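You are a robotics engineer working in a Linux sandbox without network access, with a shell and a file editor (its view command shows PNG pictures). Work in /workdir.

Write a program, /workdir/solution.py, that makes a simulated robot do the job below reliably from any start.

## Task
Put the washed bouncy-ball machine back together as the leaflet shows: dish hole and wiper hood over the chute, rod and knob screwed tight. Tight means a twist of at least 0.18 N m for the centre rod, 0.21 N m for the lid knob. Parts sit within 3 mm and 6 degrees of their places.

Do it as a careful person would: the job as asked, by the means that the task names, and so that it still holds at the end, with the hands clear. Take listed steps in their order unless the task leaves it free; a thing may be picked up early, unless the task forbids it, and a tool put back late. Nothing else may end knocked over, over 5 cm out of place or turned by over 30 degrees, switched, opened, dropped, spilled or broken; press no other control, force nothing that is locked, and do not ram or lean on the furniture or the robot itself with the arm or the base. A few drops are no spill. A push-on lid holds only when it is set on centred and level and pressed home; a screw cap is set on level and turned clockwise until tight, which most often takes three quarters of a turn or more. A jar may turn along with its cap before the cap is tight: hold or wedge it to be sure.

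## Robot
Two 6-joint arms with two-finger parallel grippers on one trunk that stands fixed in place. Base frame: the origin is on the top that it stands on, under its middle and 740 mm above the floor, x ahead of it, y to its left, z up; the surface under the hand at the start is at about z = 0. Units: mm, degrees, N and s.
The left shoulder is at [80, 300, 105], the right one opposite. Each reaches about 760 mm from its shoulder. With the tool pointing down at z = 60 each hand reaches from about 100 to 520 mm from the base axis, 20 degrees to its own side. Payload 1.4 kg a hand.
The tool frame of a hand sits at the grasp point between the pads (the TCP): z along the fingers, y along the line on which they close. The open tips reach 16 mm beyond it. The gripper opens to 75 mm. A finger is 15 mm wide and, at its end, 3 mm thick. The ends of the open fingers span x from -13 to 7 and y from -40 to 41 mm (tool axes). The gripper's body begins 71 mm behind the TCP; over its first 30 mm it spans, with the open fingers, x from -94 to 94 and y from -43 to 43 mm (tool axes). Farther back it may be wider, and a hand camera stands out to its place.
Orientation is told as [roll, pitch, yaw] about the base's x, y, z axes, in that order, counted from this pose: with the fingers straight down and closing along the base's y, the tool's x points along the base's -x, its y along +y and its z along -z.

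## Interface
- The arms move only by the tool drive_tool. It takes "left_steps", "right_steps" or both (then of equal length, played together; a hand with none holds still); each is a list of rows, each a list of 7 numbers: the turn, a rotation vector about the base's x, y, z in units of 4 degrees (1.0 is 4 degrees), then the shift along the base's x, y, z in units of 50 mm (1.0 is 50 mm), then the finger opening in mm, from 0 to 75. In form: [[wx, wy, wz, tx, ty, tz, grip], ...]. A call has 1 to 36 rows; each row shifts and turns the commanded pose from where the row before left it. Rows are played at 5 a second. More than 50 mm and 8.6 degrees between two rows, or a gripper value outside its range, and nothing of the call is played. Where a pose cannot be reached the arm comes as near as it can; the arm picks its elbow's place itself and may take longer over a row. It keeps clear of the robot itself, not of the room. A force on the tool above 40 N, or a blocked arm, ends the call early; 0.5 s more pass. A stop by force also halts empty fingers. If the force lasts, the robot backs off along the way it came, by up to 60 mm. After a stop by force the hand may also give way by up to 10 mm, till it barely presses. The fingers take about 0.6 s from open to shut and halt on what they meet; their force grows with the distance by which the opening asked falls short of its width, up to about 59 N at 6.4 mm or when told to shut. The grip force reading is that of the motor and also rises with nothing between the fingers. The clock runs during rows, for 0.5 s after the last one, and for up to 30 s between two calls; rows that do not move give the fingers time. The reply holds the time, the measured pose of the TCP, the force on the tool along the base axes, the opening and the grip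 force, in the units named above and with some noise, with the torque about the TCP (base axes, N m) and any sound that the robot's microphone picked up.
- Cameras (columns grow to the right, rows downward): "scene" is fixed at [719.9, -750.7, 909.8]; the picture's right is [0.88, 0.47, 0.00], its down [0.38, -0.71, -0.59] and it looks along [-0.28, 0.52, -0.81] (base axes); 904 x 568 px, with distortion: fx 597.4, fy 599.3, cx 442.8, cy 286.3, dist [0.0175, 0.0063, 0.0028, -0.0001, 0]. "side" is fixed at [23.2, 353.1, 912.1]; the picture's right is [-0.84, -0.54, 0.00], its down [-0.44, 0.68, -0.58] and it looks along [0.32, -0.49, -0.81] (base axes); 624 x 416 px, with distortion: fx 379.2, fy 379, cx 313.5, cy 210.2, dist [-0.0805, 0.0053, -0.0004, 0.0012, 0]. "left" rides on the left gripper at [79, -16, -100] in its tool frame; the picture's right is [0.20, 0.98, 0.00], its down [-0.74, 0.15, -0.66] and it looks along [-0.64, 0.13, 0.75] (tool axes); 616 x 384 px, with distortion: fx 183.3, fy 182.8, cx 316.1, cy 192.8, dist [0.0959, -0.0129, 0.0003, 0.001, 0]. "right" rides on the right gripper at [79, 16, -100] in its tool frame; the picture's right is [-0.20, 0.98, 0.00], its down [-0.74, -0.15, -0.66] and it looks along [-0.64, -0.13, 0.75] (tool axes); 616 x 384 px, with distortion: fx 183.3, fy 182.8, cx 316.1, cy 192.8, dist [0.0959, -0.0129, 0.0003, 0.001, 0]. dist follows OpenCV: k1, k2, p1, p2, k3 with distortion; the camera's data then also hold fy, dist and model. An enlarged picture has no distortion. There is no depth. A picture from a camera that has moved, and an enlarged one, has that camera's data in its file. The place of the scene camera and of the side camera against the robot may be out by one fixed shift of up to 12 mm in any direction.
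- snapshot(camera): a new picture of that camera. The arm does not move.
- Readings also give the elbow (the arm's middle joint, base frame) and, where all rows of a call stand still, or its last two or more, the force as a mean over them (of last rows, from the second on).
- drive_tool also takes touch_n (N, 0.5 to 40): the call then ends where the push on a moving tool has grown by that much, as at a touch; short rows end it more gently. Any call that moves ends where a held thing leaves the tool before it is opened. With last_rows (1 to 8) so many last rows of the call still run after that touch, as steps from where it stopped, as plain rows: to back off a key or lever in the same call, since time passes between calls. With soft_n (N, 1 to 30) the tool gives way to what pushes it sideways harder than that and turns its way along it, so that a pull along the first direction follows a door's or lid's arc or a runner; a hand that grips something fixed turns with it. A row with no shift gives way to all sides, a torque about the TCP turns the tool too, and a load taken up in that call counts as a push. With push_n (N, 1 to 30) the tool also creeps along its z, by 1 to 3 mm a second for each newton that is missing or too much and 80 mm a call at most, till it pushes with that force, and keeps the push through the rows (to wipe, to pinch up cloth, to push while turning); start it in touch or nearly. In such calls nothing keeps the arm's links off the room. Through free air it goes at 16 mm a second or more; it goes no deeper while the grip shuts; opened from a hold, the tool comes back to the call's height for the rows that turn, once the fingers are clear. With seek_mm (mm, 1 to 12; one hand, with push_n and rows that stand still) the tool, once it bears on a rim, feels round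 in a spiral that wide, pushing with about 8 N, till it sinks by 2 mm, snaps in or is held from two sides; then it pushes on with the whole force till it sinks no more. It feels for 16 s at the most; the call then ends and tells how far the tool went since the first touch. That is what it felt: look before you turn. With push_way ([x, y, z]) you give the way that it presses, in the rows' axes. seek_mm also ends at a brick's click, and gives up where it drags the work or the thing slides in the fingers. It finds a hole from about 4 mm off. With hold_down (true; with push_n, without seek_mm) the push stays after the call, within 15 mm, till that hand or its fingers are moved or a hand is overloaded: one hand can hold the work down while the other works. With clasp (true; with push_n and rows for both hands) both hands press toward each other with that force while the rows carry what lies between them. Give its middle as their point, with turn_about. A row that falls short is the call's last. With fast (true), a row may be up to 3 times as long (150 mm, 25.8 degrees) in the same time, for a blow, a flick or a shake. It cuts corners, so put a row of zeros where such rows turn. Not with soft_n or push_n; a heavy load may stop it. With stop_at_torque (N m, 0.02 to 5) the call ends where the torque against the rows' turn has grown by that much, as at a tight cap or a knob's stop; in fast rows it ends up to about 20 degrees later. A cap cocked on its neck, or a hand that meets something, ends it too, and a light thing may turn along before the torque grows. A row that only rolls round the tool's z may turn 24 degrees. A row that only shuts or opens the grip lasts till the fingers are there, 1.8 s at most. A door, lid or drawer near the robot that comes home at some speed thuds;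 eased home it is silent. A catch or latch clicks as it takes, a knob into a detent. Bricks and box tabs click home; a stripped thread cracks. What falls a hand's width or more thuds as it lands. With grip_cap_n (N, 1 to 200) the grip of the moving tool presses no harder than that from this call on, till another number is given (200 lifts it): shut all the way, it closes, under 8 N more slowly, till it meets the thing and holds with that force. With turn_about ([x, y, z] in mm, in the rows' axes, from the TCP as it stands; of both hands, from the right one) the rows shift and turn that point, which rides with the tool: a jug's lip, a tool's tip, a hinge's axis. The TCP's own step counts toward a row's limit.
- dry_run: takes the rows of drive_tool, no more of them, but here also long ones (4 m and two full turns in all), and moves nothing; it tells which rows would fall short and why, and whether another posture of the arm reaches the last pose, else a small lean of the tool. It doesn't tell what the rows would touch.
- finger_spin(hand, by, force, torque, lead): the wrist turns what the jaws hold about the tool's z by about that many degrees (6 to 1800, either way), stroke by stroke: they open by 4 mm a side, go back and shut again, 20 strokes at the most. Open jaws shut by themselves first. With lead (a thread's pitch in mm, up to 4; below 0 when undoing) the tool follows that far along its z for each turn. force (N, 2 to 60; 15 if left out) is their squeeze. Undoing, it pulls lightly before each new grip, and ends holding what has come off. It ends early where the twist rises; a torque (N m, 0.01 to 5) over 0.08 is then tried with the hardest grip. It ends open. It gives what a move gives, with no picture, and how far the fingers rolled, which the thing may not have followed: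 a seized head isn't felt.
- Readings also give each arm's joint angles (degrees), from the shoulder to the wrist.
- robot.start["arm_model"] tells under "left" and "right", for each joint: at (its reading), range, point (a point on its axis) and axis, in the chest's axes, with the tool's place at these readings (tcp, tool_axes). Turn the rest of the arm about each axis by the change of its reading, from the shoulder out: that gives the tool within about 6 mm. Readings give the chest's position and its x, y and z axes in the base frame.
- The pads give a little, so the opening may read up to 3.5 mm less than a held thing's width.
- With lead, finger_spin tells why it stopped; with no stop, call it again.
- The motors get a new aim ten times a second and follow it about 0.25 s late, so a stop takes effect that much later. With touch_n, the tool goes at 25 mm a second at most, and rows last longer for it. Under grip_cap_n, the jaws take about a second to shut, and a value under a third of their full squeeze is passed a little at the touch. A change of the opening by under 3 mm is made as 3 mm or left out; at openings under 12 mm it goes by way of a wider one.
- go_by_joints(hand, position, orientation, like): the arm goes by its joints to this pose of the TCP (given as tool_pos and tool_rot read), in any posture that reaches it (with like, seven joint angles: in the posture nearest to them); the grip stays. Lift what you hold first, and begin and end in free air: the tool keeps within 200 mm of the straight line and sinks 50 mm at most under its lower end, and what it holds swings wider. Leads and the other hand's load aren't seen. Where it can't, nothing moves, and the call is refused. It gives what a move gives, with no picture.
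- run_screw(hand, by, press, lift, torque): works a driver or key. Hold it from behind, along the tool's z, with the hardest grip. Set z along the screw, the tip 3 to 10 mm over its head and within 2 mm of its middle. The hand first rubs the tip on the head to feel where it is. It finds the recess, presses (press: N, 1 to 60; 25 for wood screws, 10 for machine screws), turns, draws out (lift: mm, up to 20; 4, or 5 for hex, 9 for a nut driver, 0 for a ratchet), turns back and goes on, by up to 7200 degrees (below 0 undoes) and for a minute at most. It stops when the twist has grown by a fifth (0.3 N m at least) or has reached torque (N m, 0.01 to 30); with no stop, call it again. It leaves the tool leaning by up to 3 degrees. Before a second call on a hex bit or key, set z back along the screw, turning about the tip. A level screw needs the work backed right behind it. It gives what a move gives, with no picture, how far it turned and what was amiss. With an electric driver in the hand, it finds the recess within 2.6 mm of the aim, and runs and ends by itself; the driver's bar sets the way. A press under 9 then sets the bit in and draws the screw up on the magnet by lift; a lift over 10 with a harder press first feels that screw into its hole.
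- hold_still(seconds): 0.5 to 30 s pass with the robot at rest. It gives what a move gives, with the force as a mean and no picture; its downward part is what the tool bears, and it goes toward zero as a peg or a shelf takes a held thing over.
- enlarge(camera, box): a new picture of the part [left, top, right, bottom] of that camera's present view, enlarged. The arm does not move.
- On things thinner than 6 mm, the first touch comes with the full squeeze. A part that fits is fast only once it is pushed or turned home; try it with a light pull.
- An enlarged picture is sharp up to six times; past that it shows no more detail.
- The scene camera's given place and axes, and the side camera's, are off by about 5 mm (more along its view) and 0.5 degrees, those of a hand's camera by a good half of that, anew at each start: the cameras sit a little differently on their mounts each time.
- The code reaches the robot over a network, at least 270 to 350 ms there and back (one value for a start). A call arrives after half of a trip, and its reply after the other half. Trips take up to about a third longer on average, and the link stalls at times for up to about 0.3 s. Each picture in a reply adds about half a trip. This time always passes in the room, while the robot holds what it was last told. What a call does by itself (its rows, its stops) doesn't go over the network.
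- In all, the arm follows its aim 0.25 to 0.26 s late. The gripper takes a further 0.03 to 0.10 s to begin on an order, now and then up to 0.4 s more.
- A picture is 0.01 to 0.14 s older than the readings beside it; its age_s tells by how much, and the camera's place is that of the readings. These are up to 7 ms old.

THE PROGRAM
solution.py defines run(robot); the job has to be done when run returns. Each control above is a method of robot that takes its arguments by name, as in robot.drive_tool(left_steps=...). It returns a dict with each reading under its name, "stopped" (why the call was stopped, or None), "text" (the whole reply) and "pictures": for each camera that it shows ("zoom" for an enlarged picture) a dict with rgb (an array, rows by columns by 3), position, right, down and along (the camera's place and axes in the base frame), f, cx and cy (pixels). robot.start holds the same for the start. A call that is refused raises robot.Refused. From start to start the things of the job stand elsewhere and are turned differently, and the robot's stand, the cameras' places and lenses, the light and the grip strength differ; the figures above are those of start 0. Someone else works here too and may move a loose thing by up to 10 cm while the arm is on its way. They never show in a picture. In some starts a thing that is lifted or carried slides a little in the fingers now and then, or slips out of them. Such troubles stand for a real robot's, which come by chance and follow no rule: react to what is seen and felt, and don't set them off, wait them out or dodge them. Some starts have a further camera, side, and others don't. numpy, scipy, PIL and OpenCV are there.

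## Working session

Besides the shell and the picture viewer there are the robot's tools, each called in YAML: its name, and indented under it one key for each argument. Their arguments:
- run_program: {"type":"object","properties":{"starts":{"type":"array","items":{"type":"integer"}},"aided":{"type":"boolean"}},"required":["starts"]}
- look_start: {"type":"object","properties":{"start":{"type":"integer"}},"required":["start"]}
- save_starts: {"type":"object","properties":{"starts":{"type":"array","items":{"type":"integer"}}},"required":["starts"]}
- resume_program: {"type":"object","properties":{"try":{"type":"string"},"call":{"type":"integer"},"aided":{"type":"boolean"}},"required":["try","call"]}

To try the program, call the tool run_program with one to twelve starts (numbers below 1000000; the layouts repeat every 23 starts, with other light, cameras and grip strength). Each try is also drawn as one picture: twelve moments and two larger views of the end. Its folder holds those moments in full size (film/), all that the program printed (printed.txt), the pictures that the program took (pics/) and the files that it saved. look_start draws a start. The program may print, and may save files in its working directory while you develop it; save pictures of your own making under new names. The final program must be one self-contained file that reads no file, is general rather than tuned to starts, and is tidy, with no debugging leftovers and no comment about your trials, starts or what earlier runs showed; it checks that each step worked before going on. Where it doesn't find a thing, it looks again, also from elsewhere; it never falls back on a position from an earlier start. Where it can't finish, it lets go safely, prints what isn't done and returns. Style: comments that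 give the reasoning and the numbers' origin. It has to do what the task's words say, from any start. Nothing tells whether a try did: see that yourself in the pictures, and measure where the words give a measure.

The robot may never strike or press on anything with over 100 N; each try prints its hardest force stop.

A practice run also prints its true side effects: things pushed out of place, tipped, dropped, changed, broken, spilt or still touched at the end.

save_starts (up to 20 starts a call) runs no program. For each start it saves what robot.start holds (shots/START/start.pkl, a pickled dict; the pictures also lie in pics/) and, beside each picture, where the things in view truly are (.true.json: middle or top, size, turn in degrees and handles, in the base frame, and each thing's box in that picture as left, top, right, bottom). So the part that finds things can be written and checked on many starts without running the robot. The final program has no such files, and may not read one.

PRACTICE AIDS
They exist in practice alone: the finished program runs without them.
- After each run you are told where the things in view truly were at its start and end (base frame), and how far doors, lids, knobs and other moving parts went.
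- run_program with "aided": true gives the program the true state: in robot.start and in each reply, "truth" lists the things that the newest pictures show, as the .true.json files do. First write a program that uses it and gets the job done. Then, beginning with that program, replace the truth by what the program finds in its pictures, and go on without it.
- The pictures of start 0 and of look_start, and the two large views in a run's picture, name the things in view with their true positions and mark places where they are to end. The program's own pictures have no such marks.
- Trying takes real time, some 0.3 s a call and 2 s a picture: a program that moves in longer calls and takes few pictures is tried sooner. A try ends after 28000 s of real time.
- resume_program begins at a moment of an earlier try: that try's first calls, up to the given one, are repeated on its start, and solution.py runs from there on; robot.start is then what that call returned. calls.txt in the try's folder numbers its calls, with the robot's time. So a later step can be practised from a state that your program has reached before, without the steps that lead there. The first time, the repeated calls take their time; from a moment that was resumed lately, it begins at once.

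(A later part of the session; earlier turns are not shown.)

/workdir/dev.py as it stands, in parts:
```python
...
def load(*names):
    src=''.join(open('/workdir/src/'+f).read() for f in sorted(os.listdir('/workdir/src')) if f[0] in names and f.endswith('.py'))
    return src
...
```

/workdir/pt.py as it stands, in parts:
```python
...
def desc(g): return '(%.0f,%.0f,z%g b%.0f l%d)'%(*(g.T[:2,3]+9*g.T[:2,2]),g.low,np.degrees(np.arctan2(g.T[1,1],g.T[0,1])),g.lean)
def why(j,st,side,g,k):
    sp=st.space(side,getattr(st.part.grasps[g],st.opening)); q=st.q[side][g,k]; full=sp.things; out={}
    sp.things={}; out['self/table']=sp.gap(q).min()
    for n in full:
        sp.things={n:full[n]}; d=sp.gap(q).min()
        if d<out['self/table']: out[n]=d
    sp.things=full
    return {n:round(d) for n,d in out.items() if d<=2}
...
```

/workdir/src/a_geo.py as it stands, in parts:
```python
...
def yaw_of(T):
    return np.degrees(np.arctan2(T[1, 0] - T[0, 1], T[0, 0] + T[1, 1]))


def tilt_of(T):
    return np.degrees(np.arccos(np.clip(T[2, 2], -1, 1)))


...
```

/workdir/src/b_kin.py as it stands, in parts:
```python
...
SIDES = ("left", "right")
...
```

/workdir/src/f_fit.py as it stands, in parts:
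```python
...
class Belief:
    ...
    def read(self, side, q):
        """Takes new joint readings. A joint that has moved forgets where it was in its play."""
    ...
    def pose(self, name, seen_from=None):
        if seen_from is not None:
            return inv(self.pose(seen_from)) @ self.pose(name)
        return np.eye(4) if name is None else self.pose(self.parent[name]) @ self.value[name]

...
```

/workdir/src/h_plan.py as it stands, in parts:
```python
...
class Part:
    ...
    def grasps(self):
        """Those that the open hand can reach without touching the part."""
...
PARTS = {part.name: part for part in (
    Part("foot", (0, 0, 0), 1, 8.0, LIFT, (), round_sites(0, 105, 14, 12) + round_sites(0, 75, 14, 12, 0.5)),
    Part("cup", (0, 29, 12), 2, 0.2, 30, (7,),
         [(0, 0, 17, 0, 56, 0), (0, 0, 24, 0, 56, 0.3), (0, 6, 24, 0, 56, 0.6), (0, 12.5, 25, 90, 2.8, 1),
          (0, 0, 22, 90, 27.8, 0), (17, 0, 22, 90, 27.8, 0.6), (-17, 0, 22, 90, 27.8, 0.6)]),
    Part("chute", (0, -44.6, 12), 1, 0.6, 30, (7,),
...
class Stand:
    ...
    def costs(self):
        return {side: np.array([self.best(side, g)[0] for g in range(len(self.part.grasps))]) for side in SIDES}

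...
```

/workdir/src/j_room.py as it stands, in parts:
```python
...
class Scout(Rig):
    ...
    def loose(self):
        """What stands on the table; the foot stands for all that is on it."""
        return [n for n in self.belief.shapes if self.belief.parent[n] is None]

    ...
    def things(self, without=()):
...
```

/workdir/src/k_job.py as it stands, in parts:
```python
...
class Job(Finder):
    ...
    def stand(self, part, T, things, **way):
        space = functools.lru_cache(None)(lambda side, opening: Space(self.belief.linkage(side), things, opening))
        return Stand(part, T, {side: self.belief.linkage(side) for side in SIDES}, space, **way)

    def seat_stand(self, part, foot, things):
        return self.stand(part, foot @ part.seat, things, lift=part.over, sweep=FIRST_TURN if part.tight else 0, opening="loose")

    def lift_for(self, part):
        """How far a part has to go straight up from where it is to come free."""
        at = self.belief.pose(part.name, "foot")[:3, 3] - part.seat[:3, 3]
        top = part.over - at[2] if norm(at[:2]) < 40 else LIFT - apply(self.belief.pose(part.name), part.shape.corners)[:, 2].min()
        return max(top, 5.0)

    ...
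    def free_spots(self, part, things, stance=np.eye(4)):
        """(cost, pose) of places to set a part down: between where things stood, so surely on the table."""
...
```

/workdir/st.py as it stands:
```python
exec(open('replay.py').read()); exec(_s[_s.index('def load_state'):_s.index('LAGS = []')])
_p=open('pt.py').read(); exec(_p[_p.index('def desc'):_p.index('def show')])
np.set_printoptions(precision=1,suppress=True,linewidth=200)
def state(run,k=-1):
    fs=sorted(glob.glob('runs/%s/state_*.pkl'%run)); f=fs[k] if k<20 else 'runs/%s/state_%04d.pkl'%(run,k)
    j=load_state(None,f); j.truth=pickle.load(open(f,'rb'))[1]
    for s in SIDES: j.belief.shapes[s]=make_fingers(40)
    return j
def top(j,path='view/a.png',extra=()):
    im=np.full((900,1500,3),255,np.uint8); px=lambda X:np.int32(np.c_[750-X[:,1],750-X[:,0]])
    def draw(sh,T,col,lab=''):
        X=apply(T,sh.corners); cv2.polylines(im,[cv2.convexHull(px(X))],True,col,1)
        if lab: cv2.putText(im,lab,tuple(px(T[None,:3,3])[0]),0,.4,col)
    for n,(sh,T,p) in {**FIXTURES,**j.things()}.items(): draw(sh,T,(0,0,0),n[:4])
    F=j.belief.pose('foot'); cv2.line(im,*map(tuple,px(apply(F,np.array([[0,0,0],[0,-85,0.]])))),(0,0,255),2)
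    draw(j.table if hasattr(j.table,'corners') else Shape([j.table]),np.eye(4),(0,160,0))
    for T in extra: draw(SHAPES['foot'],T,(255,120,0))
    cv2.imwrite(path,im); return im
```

```bash
cd /workdir; cat src/f_fit.py; cat replay.py
```

```text
# ---------------------------------------------------------------- where everything is

def spread(tilt, yaw, xy, z):
    """Covariance of a twist, from standard deviations in degrees and mm."""
    return np.diag(np.square([tilt, tilt, yaw, xy, xy, z]))


def lever(d):
    """Maps a twist about a point to the same motion about that point plus d."""
    A = np.eye(6)
    A[3:, :3] = np.radians(np.cross(np.eye(3), d)).T
    return A


def axes_of(T):
    return np.kron(np.eye(2), T[:3, :3])


class Sight:
    """One thing in one picture: the model's edge samples and the picture's edges near them."""

    def __init__(self, view, thing):
        self.view, self.thing, self.other = view, thing, view.camera
        self.pts, self.match, self.bold = np.zeros((0, 3)), 0.0, 0.0

    def search(self, belief, reach):
        self.pts, self.normal = belief.outline(self.view, self.thing)
        if len(self.pts) < 12:
            self.pts = self.pts[:0]
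            return
        self.uv, depth = self.view.project(apply(belief.pose(self.thing), self.pts))
        self.px = self.view.f / np.median(depth)
        self.offsets, self.strength = self.view.edges_across(self.uv, self.normal, int(reach * self.px) + 3)

    def rows(self, belief, width):
        """Weighted misses and their change with a twist of the thing. width: tolerance in mm."""
        if len(self.pts) == 0:
            return np.zeros((0, 6)), np.zeros(0)
        view, T = self.view, belief.pose(self.thing)
        view.T = belief.pose(view.camera)
        X = apply(T, self.pts)
        miss = self.offsets - ((view.project(X)[0] - self.uv) * self.normal).sum(1)[:, None]
        near = self.strength * np.exp(-0.5 * (miss / max(width * self.px, 0.9)) ** 2)
        total = near.sum(1)
        miss = (near * miss).sum(1) / (total + 1e-9)
        self.match = float(near.max(1).mean())
        self.bold = float((near / (27 - 26 * self.strength)).max(1).mean())  # edges three times as strong count half
        J = view.rates(X, self.normal, T[:3, 3])
        # Errors of the model and of the edges run along whole edges, so many samples count as few.
        sigma = np.hypot(max(0.15, 0.4 * width) * self.px, 0.35) * np.sqrt(max(1.0, len(X) / 40))
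        scale = np.sqrt(total / (total + 0.15)) / sigma
        return J * scale[:, None], miss * scale


class Tie:
    """A thing lies at T in the frame of another (or of the base), give or take cov (base axes)."""

    def __init__(self, thing, other, T, cov=None, weight=None):
        self.thing, self.other, self.T = thing, other, T
        self.weight = np.linalg.inv(np.linalg.cholesky(cov)) if weight is None else weight

    def rows(self, belief, width):
        return self.weight, self.weight @ twist_to(belief.pose(self.thing), belief.pose(self.other) @ self.T)


PLAY = 0.13  # degrees by which a joint's play shifts it, depending on how it last moved


class Belief:
    """Poses of arms, cameras and things with one joint covariance: an iterated Kalman filter.

    Each pose hangs on a parent (a hand, the foot, or None for the base). An arm is known by its
    base's pose and its joints' offsets, sag and play, so each picture from a hand teaches it too.
    """

    def __init__(self):
        self.value, self.parent, self.at, self.shapes, self.q = {}, {}, {}, {}, {}
        self.P = np.zeros((0, 0))
        for side in SIDES:
            # Spreads as found by comparing hand pictures of known things with the joint readings.
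            self.add(side + " base", pose(p=BASE[side]), spread(1.2, 0.1, 8, 4))
            self.add(side + " offset", np.zeros(6), np.diag(np.square([1.6, 1.6, 1.6, 2, 1.6, 3])))
            self.add(side + " sag", np.zeros(6), np.diag(np.square([0, 0.1, 0.1, 0.4, 0.8, 3])))
            self.add(side + " play", np.zeros(6), np.eye(6) * PLAY ** 2)
            self.parent[side] = side + " base"

    def copy(self):
        twin = copy.copy(self)
        twin.__dict__.update({key: item.copy() for key, item in vars(self).items()})
        return twin

    def add(self, name, value, cov, parent=None):
        """Sets a pose afresh, independent of all else; cov is in the parent's axes."""
        if name not in self.at:
            self.at[name] = slice(len(self.P), len(self.P) + 6)
            self.P = np.pad(self.P, (0, 6))
        i = self.at[name]
        self.P[i], self.P[:, i] = 0, 0
        self.P[i, i] = cov
        self.value[name], self.parent[name] = value, parent

    def blur(self, name, cov):
        """The thing may have moved by cov (base axes)."""
        R = axes_of(self.pose(self.parent[name]))
        self.P[self.at[name], self.at[name]] += R.T @ cov @ R

    def attach(self, name, parent):
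        A = np.eye(len(self.P))
        A[self.at[name]] = axes_of(self.pose(parent)).T @ self.jac(name, parent)
        self.P = A @ self.P @ A.T
        self.value[name], self.parent[name] = self.pose(name, parent), parent

    def read(self, side, q):
        """Takes new joint readings. A joint that has moved forgets where it was in its play."""
        keep, i = np.exp(-np.abs(q - self.q.get(side, q)) / 1.0), self.at[side + " play"]
        self.P[i] *= keep[:, None]
        self.P[:, i] *= keep
        self.P[i, i] += np.diag(1 - keep ** 2) * PLAY ** 2
        self.value[side + " play"] = self.value[side + " play"] * keep
        self.q[side] = q
        self.value[side + " weight"] = gravity(side, q)
        self.refresh()

    def refresh(self):
        for side, q in self.q.items():
            self.value[side] = pose(p=-BASE[side]) @ chain(side, q + self.linkage(side).offset)[6]

    def linkage(self, side):
        offset, sag, play, weight = (self.value[side + key] for key in (" offset", " sag", " play", " weight"))
        return Linkage(side, self.value[side + " base"] @ pose(p=-BASE[side]), offset + sag * weight + play)

    def pose(self, name, seen_from=None):
        if seen_from is not None:
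            return inv(self.pose(seen_from)) @ self.pose(name)
        return np.eye(4) if name is None else self.pose(self.parent[name]) @ self.value[name]

    def jac(self, name, other=None):
        """How a pose twists (base axes) with the unknowns, by itself or against another."""
        J, origin = np.zeros((6, len(self.P))), self.pose(name)[:3, 3]
        for link, sign in ((name, 1), (other, -1)):
            while link is not None:
                part = sign * lever(origin - self.pose(link)[:3, 3]) @ axes_of(self.pose(self.parent[link]))
                if link in SIDES:
                    part = part @ jacobian(link, self.q[link] + self.linkage(link).offset)
                    for key, scale in ((" offset", 1), (" play", 1), (" sag", self.value[link + " weight"])):
                        J[:, self.at[link + key]] += part * scale
                else:
                    J[:, self.at[link]] += part
                link = self.parent[link]
        return J

    def cov(self, name, other=None):
        J = self.jac(name, other)
        return J @ self.P @ J.T

    def step(self, prior, facts, width=0.0):
        """One Gauss-Newton step toward the best mix of the prior belief and the facts."""
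        if not facts:
            return
        rows = [fact.rows(self, width) for fact in facts]
        J = np.vstack([self.jac(fact.thing, fact.other) for fact in facts])
        H = block_diag(*[A.T @ A for A, _ in rows])
        x = np.concatenate([twist_to(prior.value[n], self.value[n]) if self.value[n].ndim == 2
                            else self.value[n] - prior.value[n] for n in self.at])
        PJ = prior.P @ J.T
        gain = PJ @ np.linalg.inv(np.eye(len(J)) + H @ J @ PJ)
        x = gain @ (np.concatenate([A.T @ miss for A, miss in rows]) + H @ J @ x)
        for n, i in self.at.items():
            self.value[n] = twisted(prior.value[n], x[i]) if self.value[n].ndim == 2 else prior.value[n] + x[i]
        P = prior.P - gain @ H @ PJ.T
        self.P = (P + P.T) / 2
        self.refresh()

    def learn(self, *facts):
        self.step(self.copy(), facts)

    def outline(self, view, name, most=500):
        view.T = self.pose(view.camera)
        toward = lambda n: apply(self.pose(n), self.shapes[n].middle) - view.T[:3, 3]
        size = lambda n: np.arcsin(min(1.0, self.shapes[n].radius / norm(toward(n))))
        others = [apply(self.pose(n), shape.tris) for n, shape in self.shapes.items() if n != name and not shape.clear
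                  and unit(toward(n)) @ unit(toward(name)) > np.cos(size(n) + size(name))]
        return view.outline(self.shapes[name], self.pose(name), others, most)

    def lines(self, view, group):
        """Some 200 edge samples of these things, in the base frame, with their normals in the picture."""
        lines = [(self.pose(n), *self.outline(view, n, 150)) for n in group]
        X, normal = np.vstack([apply(T, pts) for T, pts, _ in lines]), np.vstack([n for *_, n in lines])
        return X[::len(X) // 200 + 1], normal[::len(X) // 200 + 1]

    def in_view(self, view, group):
        """The share of these things that is in the picture and not hidden by anything else."""
        view.T = self.pose(view.camera)
        X = np.vstack([apply(self.pose(n), cover(self.shapes[n])[:, :3]) for n in group])
        X = X[::len(X) // 150 + 1]
        uv, depth = view.project(X)
        others = [apply(self.pose(n), shape.tris) for n, shape in self.shapes.items() if n not in group and not shape.clear]
        free = ~behind_balls(X, view.T[:3, 3], view.arms) & ~hidden(X, view.T[:3, 3], np.vstack(others))
        return float((view.shows(uv) & (depth > 20) & free).mean())

    def catch(self, view, group):
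        """Searches a picture for things that move as one, as far as they may be off: many poses are
        drawn by chance, and the best are varied while the picture's edges are made sharper."""
        X, normal = self.lines(view, group)
        if len(X) < 20:
            return None
        T = self.pose(group[0])
        px = view.f / np.median(view.project(X)[1])
        J = view.rates(X, normal, T[:3, 3]) / (px * np.sqrt(len(X)))
        # The doubt is split into independent ways to move, each with the mm by which it shifts the edges.
        root = np.linalg.cholesky(self.cov(group[0], view.camera) + 1e-6 * np.eye(6))
        _, shift, ways = np.linalg.svd(J @ root, full_matrices=False)
        if shift[0] < 0.6:
            return None
        ways = ways @ root.T
        rng = np.random.default_rng(0)
        x = 1.5 * rng.normal(size=(int(np.clip(4 * np.prod(1 + 2.5 * shift), 600, 20000)), 6)) * (shift > 0.3)
        for blur in (2.0, 1.4, 1.0, 0.7, 0.5):
            moves = x @ ways
            points = X + moves[:, None, 3:] + np.cross(np.radians(moves[:, None, :3]), X - T[:3, 3])
            score = view.agreement(points, normal, blur * px)
            x = x[np.argsort(0.006 * score.max() * (x * x).sum(1) - score)[:30]]
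            best = x[0]
            x = np.vstack([x, np.repeat(x, 25, 0) + rng.normal(size=(750, 6)) * np.minimum(0.5, 0.4 * blur / shift)])
        return Tie(group[0], view.camera, inv(view.T) @ twisted(T, best @ ways), weight=J / 0.5)

    def fitted(self, view, names, wide=True):
        """The belief after pulling these things onto a picture's edges, and the sights that did it."""
        trial, hints, groups = self.copy(), [], {}
        for name in names if wide else []:
            groups.setdefault("foot" if self.parent[name] == "foot" else name, []).append(name)
        for group in groups.values():
            hint = trial.catch(view, group)
            if hint is not None:
                hints.append(hint)
                trial.step(self, hints)
        sights = [Sight(view, name) for name in names]
        for widths in ((1.6, 1.3, 1.0, 0.8), (0.6, 0.45, 0.3, 0.3, 0.25, 0.25)):
            for sight in sights:
                sight.search(trial, 2.5 * widths[0])
            for width in widths:
                trial.step(self, sights, width)
        return trial, sights
"""Offline: redo saved `see` calls.  from replay import *"""
import dev,pickle,glob,time,os,sys
exec(dev.load(*'abcdefghijklmnop')); exec(open('/workdir/truthinit.py').read())
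_s=open('/workdir/dbg.py').read(); exec(_s[_s.index('class _P('):_s.index('def load_state')])
np.set_printoptions(precision=2,suppress=True,linewidth=200)
def load_see(path):
    b,views,names,truth=undumb(pickle.load(open(path,'rb')))
    b.shapes={n:SHAPES.get(n,s) for n,s in b.shapes.items()}
    for s in SIDES:
        w=b.shapes[s].high[1]*2-60; b.shapes[s]=make_fingers(round(w))
    out=[]
    for d in views:
        v=object.__new__(View); v.__dict__.update(d); v.fields={}
        v.smooth=cv2.GaussianBlur(v.rgb.astype(np.float32)+25,(0,0),0.9); out.append(v)
    return b,out,names,truth
def overlay(v,beliefs,names):
    im=v.rgb[...,::-1].copy()
    for b,col in zip(beliefs,((0,0,255),(0,255,255),(255,255,0))):
        for n in names:
            pts,_=b.outline(v,n,300)
            for u in v.project(apply(b.pose(n),pts))[0]: cv2.circle(im,(int(u[0]*16),int(u[1]*16)),9,col,-1,cv2.LINE_AA,4)
    return im
```

```bash
cd /workdir; sed -n 1,30p runs/027_start128/log.txt | cut -c1-250; cat runs/027_start128/calls.txt | sed -n 46,56p; ls runs/027_start128/pics | sed -n 1,200p | grep png | tr '\n' ' ' | cut -c1-900
```

```text
>> survey #0
  #1 t3 driv l n12  [304.6, 296.6, 249.2] F [0.4, 0.5, 0.1] M [0.03, 0.06, 0.0] w 75.1  
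  #2 t7 driv l n16  [181.2, 472.2, 396.5] F [0.7, 0.0, -1.6] M [0.06, -0.01, 0.02] w 75.1  
  #3 t10 driv r n12  [398.4, -297.1, 248.4] F [1.2, 0.4, 1.9] M [-0.01, 0.02, 0.0] w 75.1  
  #4 t15 driv r n17  [180.6, -470.9, 397.2] F [0.4, 0.7, -0.4] M [-0.01, 0.01, 0.02] w 75.1  
 see #5 left 0.1s left 0.86/293  
 see #6 right 0.1s righ 0.83/289  
 see #7 scene 0.0s  
>> spot #6-27 scene 16s missing ['leaf', 'body', 'lid', 'wipe', 'knob', 'mech'] | found whee ; jar ; foot ; dish ; cup ; glob ; chut ; rod 
 see #28 side 1.6s rod 0.65/255 ; dish 0.76/435; chut 0.76/386; foot 0.67/302; cup 0.82/570; whee 0.65/429; glob 0.71/1000; jar 0.77/540 
>> spot #27-37 side 8s missing ['body', 'wipe', 'knob', 'mech'] | found leaf ; lid 
  #38 t61 driv l n36  [187.5, 93.3, 286.3] F [0.3, 0.6, 0.1] M [-0.03, 0.01, 0.01] w 75.1  
 see #39 left 0.7s lid 0.87/599 ; whee 0.85/254; rod 0.89/157; glob 0.57/1000; leaf 0.86/297 
>> spot #38-42 left 3s missing ['body', 'wipe', 'knob', 'mech'] | found 
 see #43 scene 0.8s rod 0.89/253 ; foot 0.77/260; dish 0.65/418; chut 0.67/390; cup 0.75/570; whee 0.57/448; lid 0.88/332; glob 0.59/1000; jar 0.69/208; leaf 0.90/268 
>> spot #42-48 scene 6s missing ['body', 'wipe', 'knob', 'mech'] | found 
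 see #49 side 1.3s dish 0.76/484 ; rod 0.65/254; whee 0.57/526; lid 0.71/349; cup 0.83/444; chut 0.79/198; foot 0.70/226; glob 0.68/1000; jar 0.64/312; leaf 0.84/509 
>> spot #48-50 side 5s missing ['body', 'wipe', 'knob'] | found mech 
  #51 t82 driv l n6  [186.0, 94.0, 287.2] F [0.1, -0.1, 1.9] M [-0.01, 0.0, -0.01] w 75.1  
  #52 t90 driv l n36  [180.7, 470.5, 395.9] F [0.5, -0.7, -1.0] M [0.03, 0.0, -0.04] w 75.1  
  #53 t98 driv r n36  [187.3, -93.9, 286.1] F [0.1, 0.1, 1.1] M [0.01, 0.05, 0.03] w 75.1  
 see #54 right 5.6s foot 0.38/719 ; rod 0.22/253; whee 0.26/638; chut 0.37/391; cup 0.20/567; lid 0.23/160; dish 0.44/185; mech!! 0.31/177; glob 0.33/118; jar 0.27/279; leaf 0.15/296 
>> spot #53-57 right 9s missing [] | found body ; wipe ; knob 
  #58 t112 driv r n6  [186.5, -95.9, 288.2] F [0.4, -0.1, 1.4] M [-0.03, -0.02, -0.04] w 75.1  
  #59 t119 driv r n35  [180.1, -471.4, 396.3] F [-0.4, -0.8, 0.6] M [0.0, -0.02, 0.0] w 75.1  
  #60 t124 driv l n19  [271.0, 159.9, 289.2] F [-0.2, 0.7, -1.0] M [0.03, -0.01, -0.03] w 75.1  
 see #61 left 2.2s foot 0.79/728 ; rod 0.91/252; body 0.82/497; wipe 0.82/435; cup 0.88/421; dish 0.77/191; chut 0.82/302; knob 0.72/169; jar 0.78/268; leaf 0.95/532 
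>> spot #60-61 left 2s missing [] | found 
  #62 t129 driv l n6  [269.3, 160.5, 289.2] F [0.3, -0.4, 1.5] M [0.04, 0.03, 0.03] w 75.1  
  #63 t134 driv l n19  [179.8, 471.2, 395.7] F [0.6, -0.3, -1.0] M [0.04, -0.01, 0.02] w 75.1  
46 71.7 s enlarge
47 72.7 s enlarge
48 73.7 s enlarge
49 74.7 s enlarge
50 78.4 s enlarge
51 82.1 s drive_tool
52 90.1 s drive_tool
53 98.3 s drive_tool
54 98.6 s enlarge
55 104.9 s enlarge
56 106.7 s enlarge
000_left.png 000_right.png 000_scene.png 000_side.png 007_zoom.png 008_zoom.png 009_zoom.png 010_zoom.png 011_zoom.png 012_zoom.png 013_zoom.png 015_zoom.png 016_zoom.png 017_zoom.png 018_zoom.png 019_zoom.png 020_zoom.png 022_zoom.png 023_zoom.png 024_zoom.png 025_zoom.png 027_zoom.png 028_zoom.png 029_zoom.png 031_zoom.png 032_zoom.png 033_zoom.png 034_zoom.png 035_zoom.png 037_zoom.png 038_zoom.png 039_zoom.png 040_zoom.png 041_zoom.png 042_zoom.png 044_zoom.png 045_zoom.png 048_zoom.png 049_zoom.png 050_zoom.png 051_zoom.png 052_zoom.png 053_zoom.png 055_zoom.png 056_zoom.png 057_zoom.png 059_zoom.png 060_zoom.png 061_zoom.png 068_zoom.png 069_zoom.png 071_zoom.png 072_zoom.png 078_zoom.png 084_zoom.png 090_zoom.png 091_zoom.png 093_zoom.png 096_zoom.png 102_zoom.png 103_zoom.png 107_zoom.png 108_zoom.png 110_zoom.png 113_zoom.png 115_zoom.png 118_zoom.png 122_zoom.png 132_zoom.png 1
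```

```bash
cd /workdir; python3 - <<'E'
import cv2,numpy as np
R='runs/027_start128/'
a=[cv2.resize(cv2.imread(R+f),(624,416)) for f in ('o/0049.jpg','pics/056_zoom.png','pics/057_zoom.png','o/0054.jpg')]
cv2.imwrite('view/a.png',np.vstack([np.hstack(a[:2]),np.hstack(a[2:])]))
E
```

```text
(no output)
```

View /workdir/view/a.png

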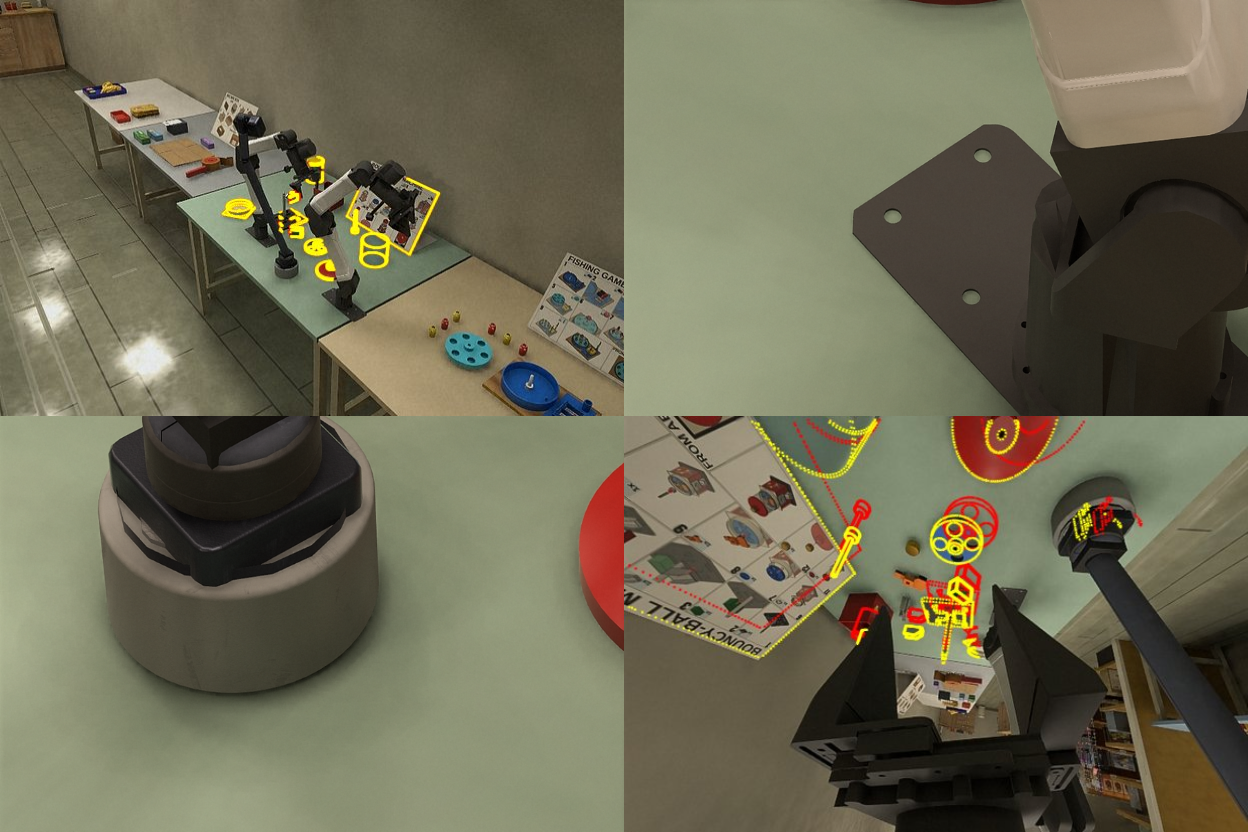

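```bash
cd /workdir; cat > /tmp/t.py <<'E'
exec(open('st.py').read())
j=state('027_start130',-1); top(j)
for n in j.loose(): print(n,j.belief.pose(n)[:3,3],round(yaw_of(j.belief.pose(n))),round(tilt_of(j.belief.pose(n))))
p=PARTS['wiper']; th=j.things(['wiper'])
for lab,st in (('here',j.stand(p,j.belief.pose('wiper'),th,lift=j.lift_for(p))),('seat',j.seat_stand(p,j.belief.pose('foot'),th))):
    ok=[(round(c,1),s[0]+desc(p.grasps[g])) for s,cs in st.costs().items() for g,c in enumerate(cs) if np.isfinite(c)]
    print(lab,len(ok),*sorted(ok)[:12])
    if not ok:
        bad=[(s[0]+desc(p.grasps[g]),why(j,st,s,g,k)) for s in SIDES for g,k in zip(*np.nonzero(np.isfinite(st.bound[s])))]
        for b in sorted(bad,key=lambda b:-min(b[1].values()))[:12]: print('    ',*b)
print(len(j.free_spots(p,th)))
E
python3 - < /tmp/t.py
```

```text
jar [334.1 387.8   0.2] -1 0
leaflet [802.8 -89.2   0.6] -43 0
lid [ 469.8 -529.5   -0. ] -8 0
foot [ 305.9 -202.4   -0.2] -124 0
wiper [ 613.1 -219.    -0.3] -90 0
knob [499.2  62.9  -0.4] 43 0
globe [ 723.4 -410.4   -0.1] 2 0
rod [ 505.9 -195.     0. ] 0 0
here 0Traceback (most recent call last):
  File "<stdin>", line 10, in <module>
  File "<stdin>", line 10, in <lambda>
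ValueError: min() iterable argument is empty
```

View /workdir/view/a.png

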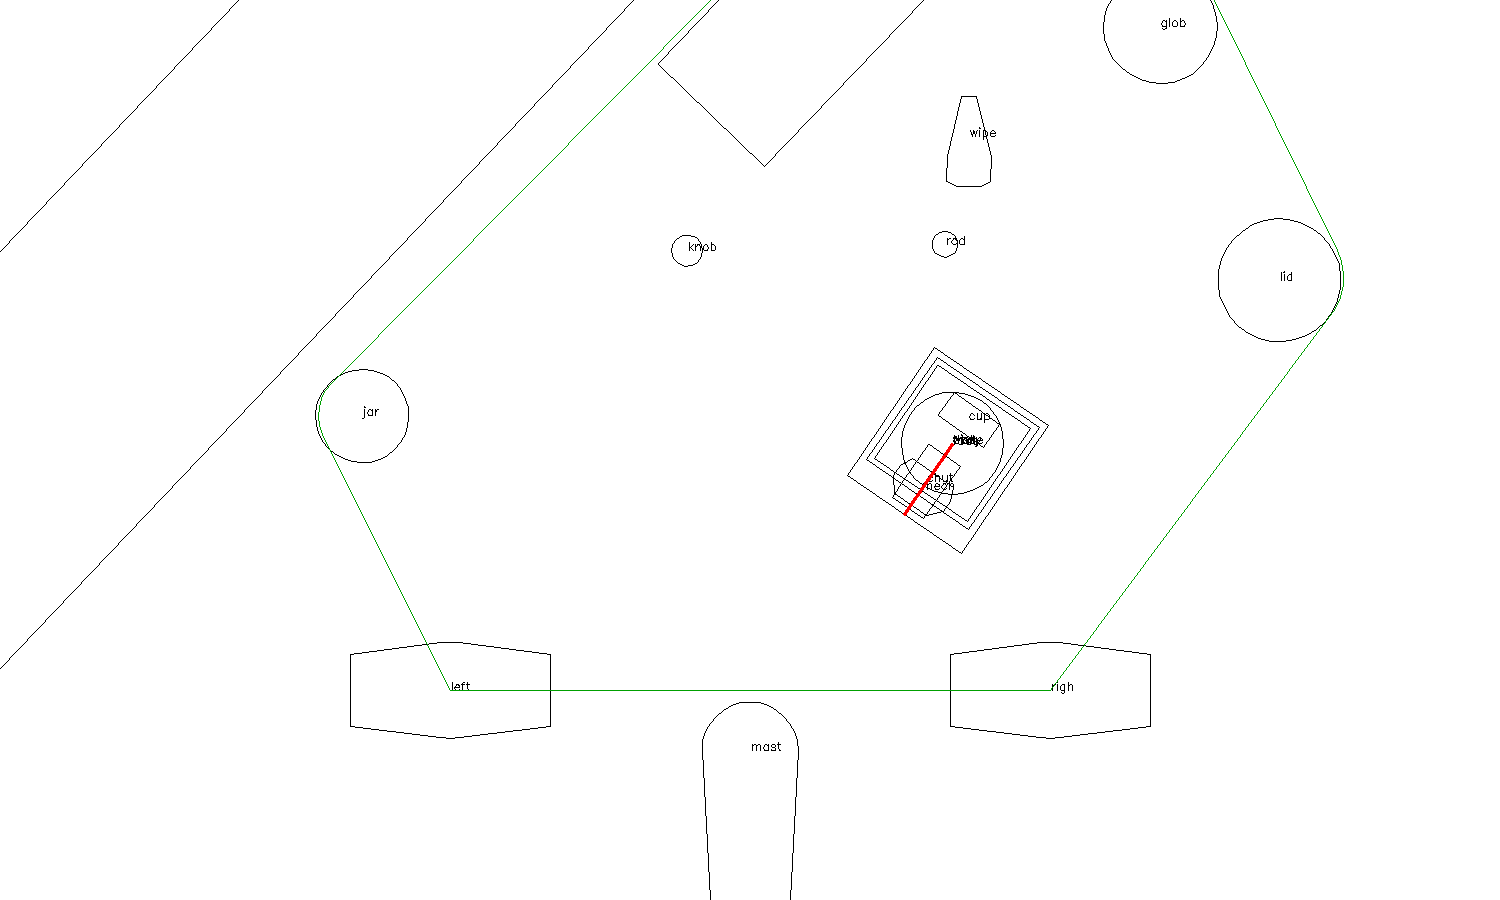

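```bash
cd /workdir; ls runs/027_start133 | grep -v state_; cat > /tmp/t.py <<'E'
import pickle,glob
for r in sorted(glob.glob('runs/02[35]_start*')):
    fs=sorted(glob.glob(r+'/state_*.pkl')); out=''
    for f in fs[-5:]:
        n,t,_=pickle.load(open(f,'rb'))
        if 'wiper' in t and 'foot' in t and t['wiper']['centre'][2]>100:
            out+=' %.1f/z%.1f(#%d)'%((t['wiper']['yaw']-t['foot']['yaw']+180)%360-180,t['wiper']['centre'][2],t['wiper']['n'])
    print(r[5:],out)
E
python3 - < /tmp/t.py
```

```text
calls.txt
film
film.png
lags.pkl
log.txt
o
pics
printed.txt
solution.py
v
023_start69  -5.0/z142.0(#686) -5.0/z142.0(#724) -5.0/z142.0(#766) -5.0/z142.0(#797) -3.0/z142.0(#927)
023_start70 
023_start71  -5.0/z142.0(#851) -5.0/z142.0(#887) -5.0/z142.0(#934) -5.0/z142.0(#965) -3.0/z142.0(#1113)
023_start72  5.0/z142.0(#587) 4.0/z142.0(#632) 3.0/z142.0(#677) 1.0/z142.0(#716) -6.0/z141.0(#891)
023_start73  -7.0/z141.0(#591) -4.0/z141.0(#629) -4.0/z141.0(#671) 2.0/z141.0(#716) -6.0/z141.0(#863)
023_start74  -6.0/z141.0(#565) -6.0/z141.0(#602) -6.0/z141.0(#668) -6.0/z141.0(#702) -4.0/z142.0(#859)
023_start76  4.0/z142.0(#619) 4.0/z142.0(#636) 3.0/z142.0(#682) 2.0/z142.0(#713) -6.0/z141.0(#923)
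023_start78  -6.0/z141.0(#559) -5.0/z141.0(#598) -5.0/z141.0(#641) -5.0/z141.0(#697) -5.0/z142.0(#841)
023_start82 
023_start83  -6.0/z141.0(#593) -5.0/z141.0(#633) -5.0/z141.0(#675) -5.0/z141.0(#715) -5.0/z142.0(#845)
023_start85  -5.0/z141.0(#705) -6.0/z141.0(#743) -6.0/z141.0(#786) -6.0/z141.0(#818) -4.0/z142.0(#951)
023_start87  -5.0/z142.0(#611) -3.0/z142.0(#683) -2.0/z142.0(#726) -2.0/z142.0(#759) -1.0/z142.0(#947)
025_start103  -6.0/z141.0(#737) -5.0/z141.0(#772) -5.0/z141.0(#814) -5.0/z141.0(#850) -4.0/z142.0(#1309)
025_start104  -3.0/z141.0(#1062) -3.0/z141.0(#1099) -3.0/z141.0(#1142) -3.0/z141.0(#1174) -5.0/z142.0(#1371)
025_start105  -6.0/z141.0(#780) -5.0/z141.0(#821) -5.0/z141.0(#865) -5.0/z141.0(#897) -4.0/z142.0(#1144)
025_start106  -5.0/z141.0(#722) -5.0/z141.0(#762) -5.0/z141.0(#811) -5.0/z141.0(#850) -5.0/z142.0(#1048)
025_start111  -5.0/z141.0(#870) -5.0/z141.0(#908) -5.0/z141.0(#949) -5.0/z141.0(#980) -4.0/z142.0(#1163)
025_start113  -6.0/z141.0(#759) -6.0/z141.0(#796) -6.0/z141.0(#839) -6.0/z141.0(#875) -4.0/z142.0(#1073)
025_start114  -5.0/z141.0(#1225) -5.0/z141.0(#1282) -5.0/z141.0(#1335) -5.0/z141.0(#1378) -5.0/z141.0(#1423)
025_start92  -5.0/z141.0(#780) -5.0/z141.0(#814) -5.0/z141.0(#858) -5.0/z141.0(#898) -4.0/z142.0(#1114)
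025_start93 
025_start94 
025_start95 
025_start99  -4.0/z141.0(#827) -4.0/z141.0(#866) -4.0/z141.0(#913) -4.0/z141.0(#944) -4.0/z142.0(#1305)
```

```bash
cd /workdir; cat tl2.py; cat > /tmp/t.py <<'E'
exec(open('st.py').read())
for S in (127,129,131,132,133,134,136,137,138):
    out=''
    for k in range(-6,0):
        j=state('027_start%d'%S,k)
        if 'wiper' in j.machine: T=j.belief.value['wiper']; out+=' %.1f/%.1f%s'%(yaw_of(T),T[2,3],'R'*('rod' in j.tight)+'K'*('knob' in j.tight))
    print(S,out,{k:round(v) for k,v in j.turned.items()})
E
python3 - < /tmp/t.py; python3 tl2.py 027 133 134 | cut -c1-250 | tail -32
```

```text
import sys,re
# usage: tl2.py run from_call to_call : twists per stroke (unaided logs)
L=open('runs/%s/log.txt'%sys.argv[1]).read().split('\n'); a,b=int(sys.argv[2]),int(sys.argv[3]); cur=''
for l in L:
    m=re.match(r'  #(\d+) t\d+ driv (\w) n(\d+) (\{.*\})? (\[.*?\]) F (\[.*?\]) M \[(.*?), (.*?), (.*?)\] w (\S+) (.*)',l)
    if m and a<=int(m[1])<=b:
        if m[4] and 'stop_at' in m[4]: cur+=' %.2f%s'%(float(m[9]),'S' if m[11].strip() else ''); w=m[10]; z=m[5]
        elif cur: print('#'+m[1],cur,'w',w,z); cur=''
127  0.8/130.2 -2.8/130.4R -3.1/130.3R -3.1/130.3R -3.0/130.3R -2.9/130.3RK {'rod': 2528, 'knob': 1642}
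129  0.1/130.5 -5.6/130.2R -5.5/130.1R -5.6/130.4R -5.3/130.4R -5.2/130.3RK {'rod': 2590, 'knob': 1640}
131  -3.7/130.1R -3.9/129.9R -4.0/129.9R -4.0/130.0R -4.0/130.1R -4.0/130.2RK {'rod': 2522, 'knob': 1657}
132  -0.7/130.5 -6.2/129.9R -5.3/130.1R -5.3/130.5R -5.3/130.5R -5.2/130.4RK {'rod': 2587, 'knob': 1620}
133  0.3/130.7 -4.7/130.5R -4.5/130.4R -4.7/130.6R -4.7/130.6R -5.0/130.6RK {'rod': 2521, 'knob': 1666}
134  0.5/130.9 -5.4/130.2R -5.4/130.5R -5.3/130.5R -5.3/130.4R -5.2/130.3RK {'rod': 2523, 'knob': 1661}
136  -0.1/130.8 -5.6/130.4R -5.4/130.2R -5.4/130.0R -5.5/130.1R -5.4/130.2RK {'rod': 2549, 'knob': 1651}
137  -0.3/130.2 -5.4/129.9R -5.1/130.2R -5.1/130.1R -5.0/130.2R -4.9/130.2RK {'rod': 2566, 'knob': 1629}
138  0.1/131.1 -1.0/130.7R -2.3/131.0R -2.2/131.1R -2.0/131.0R -1.8/131.0RK {'rod': 2524, 'knob': 1640}Traceback (most recent call last):
  File "/workdir/tl2.py", line 3, in <module>
    L=open('runs/%s/log.txt'%sys.argv[1]).read().split('\n'); a,b=int(sys.argv[2]),int(sys.argv[3]); cur=''
      ~~~~^^^^^^^^^^^^^^^^^^^^^^^^^^^^^^^
FileNotFoundError: [Errno 2] No such file or directory: 'runs/027/log.txt'
```

```bash
cd /workdir; cat src/d_parts.py | sed -n 1,105p; cat turns.py
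```

```text
# ---------------------------------------------------------------- the machine's parts
# Sizes in mm, measured by fitting these outlines to enlarged pictures. Every part has its
# origin on the post's axis or in its own middle, level with its underside, and its front at -y.

def both(make):
    return [make(1), make(-1)]


def make_foot():
    # The plate's edges are rounded, so they show 0.6 mm inside its 140 x 156 x 12.
    solids = [box(-69.4, 69.4, -85.4, 69.4, 0.6, 11.4)]
    for sx in (1, -1):  # four tapered pegs, which go inside the body's corners
        solids += both(lambda sy: Hull([(sx * x, sy * y, z) for z, ends in (
            (12, (40.1, 52.1)), (18, (40.1, 52.1)), (24, (42.6, 49.6))) for x in ends for y in ends]))
    fence = lambda at, out, top: [(at, 12), (at + 3 * out, 12), (at + 3 * out, top), (at + 2.1 * out, top)]
    solids += both(lambda s: prism("y", fence(28.6 * s, s, 19), 11.4, 46.6))  # the cup's frame
    solids += both(lambda s: prism("x", fence(29 + 14.6 * s, s, 19), -31.6, 31.6))
    solids += both(lambda s: prism("y", fence(19.6 * s, s, 19), -48, -16))  # the chute's rails and stops
    solids += both(lambda s: prism("x", fence(-44.6 + 32.5 * s, s, 19), -16, 16))
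    return Shape(solids + make_post().solids)


def make_post():
    square = ((4.5, 141.5), (4.5, 149.4), (3.4, 153))
    return Shape([Lathe([(0, 12), (7, 12), (7, 139.8), (6.3, 141.5), (0, 141.5)]),
                  Hull([(x * w, y * w, z) for x in (1, -1) for y in (1, -1) for w, z in square]),
                  Lathe([(0, 153), (3, 153), (3, 163), (1.8, 164), (0, 164)])])


def make_cup():
    # Its walls meet in seams, which would pass for the outline of a cup that is farther off.
    x, y = 27.95, 13.9
    seams = [line(*ends) for s in (1, -1) for ends in (
        [(-x, s * y, 3), (x, s * y, 3)], [(s * x, -y, 3), (s * x, y, 3)],
        [(25.15, s * y, 3), (25.15, s * y, 35.8)], [(-25.15, s * y, 3), (-25.15, s * y, 35.8)])]
    return Shape(both(lambda s: box(x * s, 25.15 * s, -y, y, 0, 35.8)) + both(lambda s: box(-x, x, y * s, 11.1 * s, 0, 35.8))
                 + [box(-x, x, -y, y, 0, 3)], seams)


def make_chute():
    cheek = [(-32, 0), (32, 0), (32, 33), (-12.1, 33), (-32, 17.2)]
    return Shape(both(lambda s: prism("x", cheek, 19 * s, 16 * s))
                 + [prism("x", [(-32, 0), (32, 0), (32, 22), (-32, 3.2)], -16, 16), box(-16, 16, -32, -29.5, 0, 16.8)])


def make_body():
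    a, b = 56, 52.6
    slot = lambda s: [(a * s, 43.8), (26 * s, 43.8), (26 * s, 95), (28 * s, 100), (a * s, 100)]
    door = lambda s: [(a * s, 43.8), (20.2 * s, 43.8), (20.2 * s, 4), (22.2 * s, 0), (a * s, 0)]
    return Shape(both(lambda s: box(a * s, b * s, -a, a, 0, 100))
                 + [box(-a, a, b, a, 0, 100), box(-30, 30, -a, -b, 36, 43.8)]
                 + both(lambda s: prism("y", slot(s), -a, -b)) + both(lambda s: prism("y", door(s), -a, -b)))


def make_mechanism():
    back = [(5.3, 0), (7.5, 0), (7.5, 53.9), (3.4, 53.9), (3.4, 5)]
    return Shape([box(-31, 31, -4.6, -1.1, 0, 53.9), box(-25.4, 25.4, -1.1, 3.4, 0.5, 53.9), prism("x", back, -31, 31),
                  box(-19.2, 19.2, -18.7, -13.8, 23, 30.6), box(-13.7, 13.7, -4.66, -4.6, 45.8, 49.6)]
                 + both(lambda s: box(16.1 * s, 24.9 * s, 7.5, 20, 0, 43.5)))


def make_dish():
    wall = [(52.4, 10.8), (61.5, 10.8), (61.5, 38), (59.2, 38), (58.5, 33), (58.5, 23.5), (52.4, 23.5)]
    return Shape([box(-62, 62, -62, 62, 7.3, 10.8), box(-51, 51, -51, 51, 0, 7.3), Lathe(wall)],
                 [ring(7.5, 10.8), ring(14.4, 10.8, (0, -33))])


def make_wheel():
    return Shape([Lathe([(7.4, 0), (51.3, 0), (51.3, 12.1), (14, 12.1), (14, 23.8), (7.4, 23.8)])],
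                 [ring(14.3, 12.1, at) for at in ((33, 0), (0, 33), (-33, 0))])


def make_wiper():
    hood = [(x * s, y) for s in (1, -1) for x, y in ((13, -13), (22, -20), (22, -44.2), (11.8, -49.2))]
    return Shape(both(lambda s: box(13 * s, 4.8 * s, -13, 13, 11, 23)) + both(lambda s: box(-13, 13, 13 * s, 4.8 * s, 11, 23))
                 + [prism("z", hood, 11, 13.8), box(-7.9, 7.9, 13, 40, 11, 13.8), box(-1.9, 1.9, 20, 39, 0, 11)]
                 + both(lambda s: box(18 * s, 22 * s, -43, -21, 0, 11)))


@functools.lru_cache(None)
def make_fingers(width):
    """Both fingers in the tool's frame. Sections: z, front x, back x, inner y, outer y."""
    cuts = ((16, 6.9, -3, -0.37, 2.97), (7, 7.1, -12, 0, 4.5), (-11.4, 7.35, -28.3, 0.71, 7.58),
            (-36, 7.47, -49.9, 2.4, 17.7), (-71, 7.5, -90, 3, 30))
    corners = lambda cuts, s: [(x, s * (y + width / 2), z) for z, *ends in cuts for x in ends[:2] for y in ends[2:]]
    shape = Shape([Hull(corners(part, s)) for part in (cuts[:3], cuts[2:]) for s in (1, -1)])
    exact = shape.pts[:, 2] > -34  # farther back the outline is only good enough to tell what it hides
    shape.pts, shape.tan = shape.pts[exact], shape.tan[exact]
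    return shape


SHAPES = {
    "foot": make_foot(), "cup": make_cup(), "chute": make_chute(), "body": make_body(),
    "mechanism": make_mechanism(), "dish": make_dish(), "wheel": make_wheel(), "wiper": make_wiper(),
    "rod": Shape([Lathe([(0, 0), (12.87, 0), (12.87, 16), (3.97, 19.3), (3.97, 113), (2.9, 115), (0, 115)])]),
    "globe": Shape([Lathe([(54.3, 0), (56.9, 0), (56.9, 100), (54.3, 100)])], clear=True),
    "lid": Shape([Lathe([(4.5, 0), (61.5, 0), (61.5, 9.5), (18, 19), (18, 30.7), (16.5, 32), (4.5, 32)])]),
    "knob": Shape([Lathe([(0, 0), (11, 0), (11, 3.8), (14.7, 3.8), (15.75, 5.1), (15.75, 17), (13.9, 19.2), (0, 19.2)])]),
    # Things to keep clear of. The leaflet is an A3 card that leans back by 30 degrees.
    "leaflet": Shape([prism("x", [(-96.9, 1.8), (-96, 1.3), (51.5, 259.4), (50.6, 259.9)], -210.4, 210.4)]),
    "jar": Shape([Lathe([(0, 0), (44.5, 0), (44.5, 110), (46.7, 110), (46.7, 121.6), (0, 121.6)])]),
}
WALL = Shape([box(-1500, 1500, 115, 400, 0, 900)])  # in the leaflet's frame: it stands at the back of the table
import sys,re,pickle,glob,numpy as np
for d in sorted(glob.glob('runs/%s_*'%sys.argv[1])):
    L=open(d+'/log.txt').read().split('\n'); line=d[-7:]
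    marks={}
    for l in L:
        m=re.match(r'>> (release|tighten|pick) #(\d+) (rod|knob|globe)',l)
        if m: marks[m[1],m[3]]=int(m[2])
    if ('tighten','knob') not in marks: continue
    S=[(int(f[-8:-4]),pickle.load(open(f,'rb'))[3]) for f in sorted(glob.glob(d+'/v/*.pkl')) if int(f[-8:-4])>=marks['release','rod']]
    def total(name,a,b):
        y=np.array([t[name]['yaw'] for n,t in S if a<=n<=b]); return -((np.diff(y)+300)%360-300).sum()
    r=marks['release','rod']; g=marks['pick','globe']; k=marks['release','knob']
    a,b=total('rod',r,g),total('rod',g,9999)
    print(line,'rod %d + %d = %d'%(a,b,a+b),'knob %d (on rod %d)'%(total('knob',k,9999),total('knob',k,9999)-total('rod',k,9999)),'z0',[t['rod']['foot_top_z'][0] for n,t in S if n>=r][0],'end',S[-1][1]['rod']['foot_top_z'],S[-1][1]['knob']['foot_top_z'],'wiper',(S[-1][1]['wiper']['yaw']-S[-1][1]['foot']['yaw']+180)%360-180)
```

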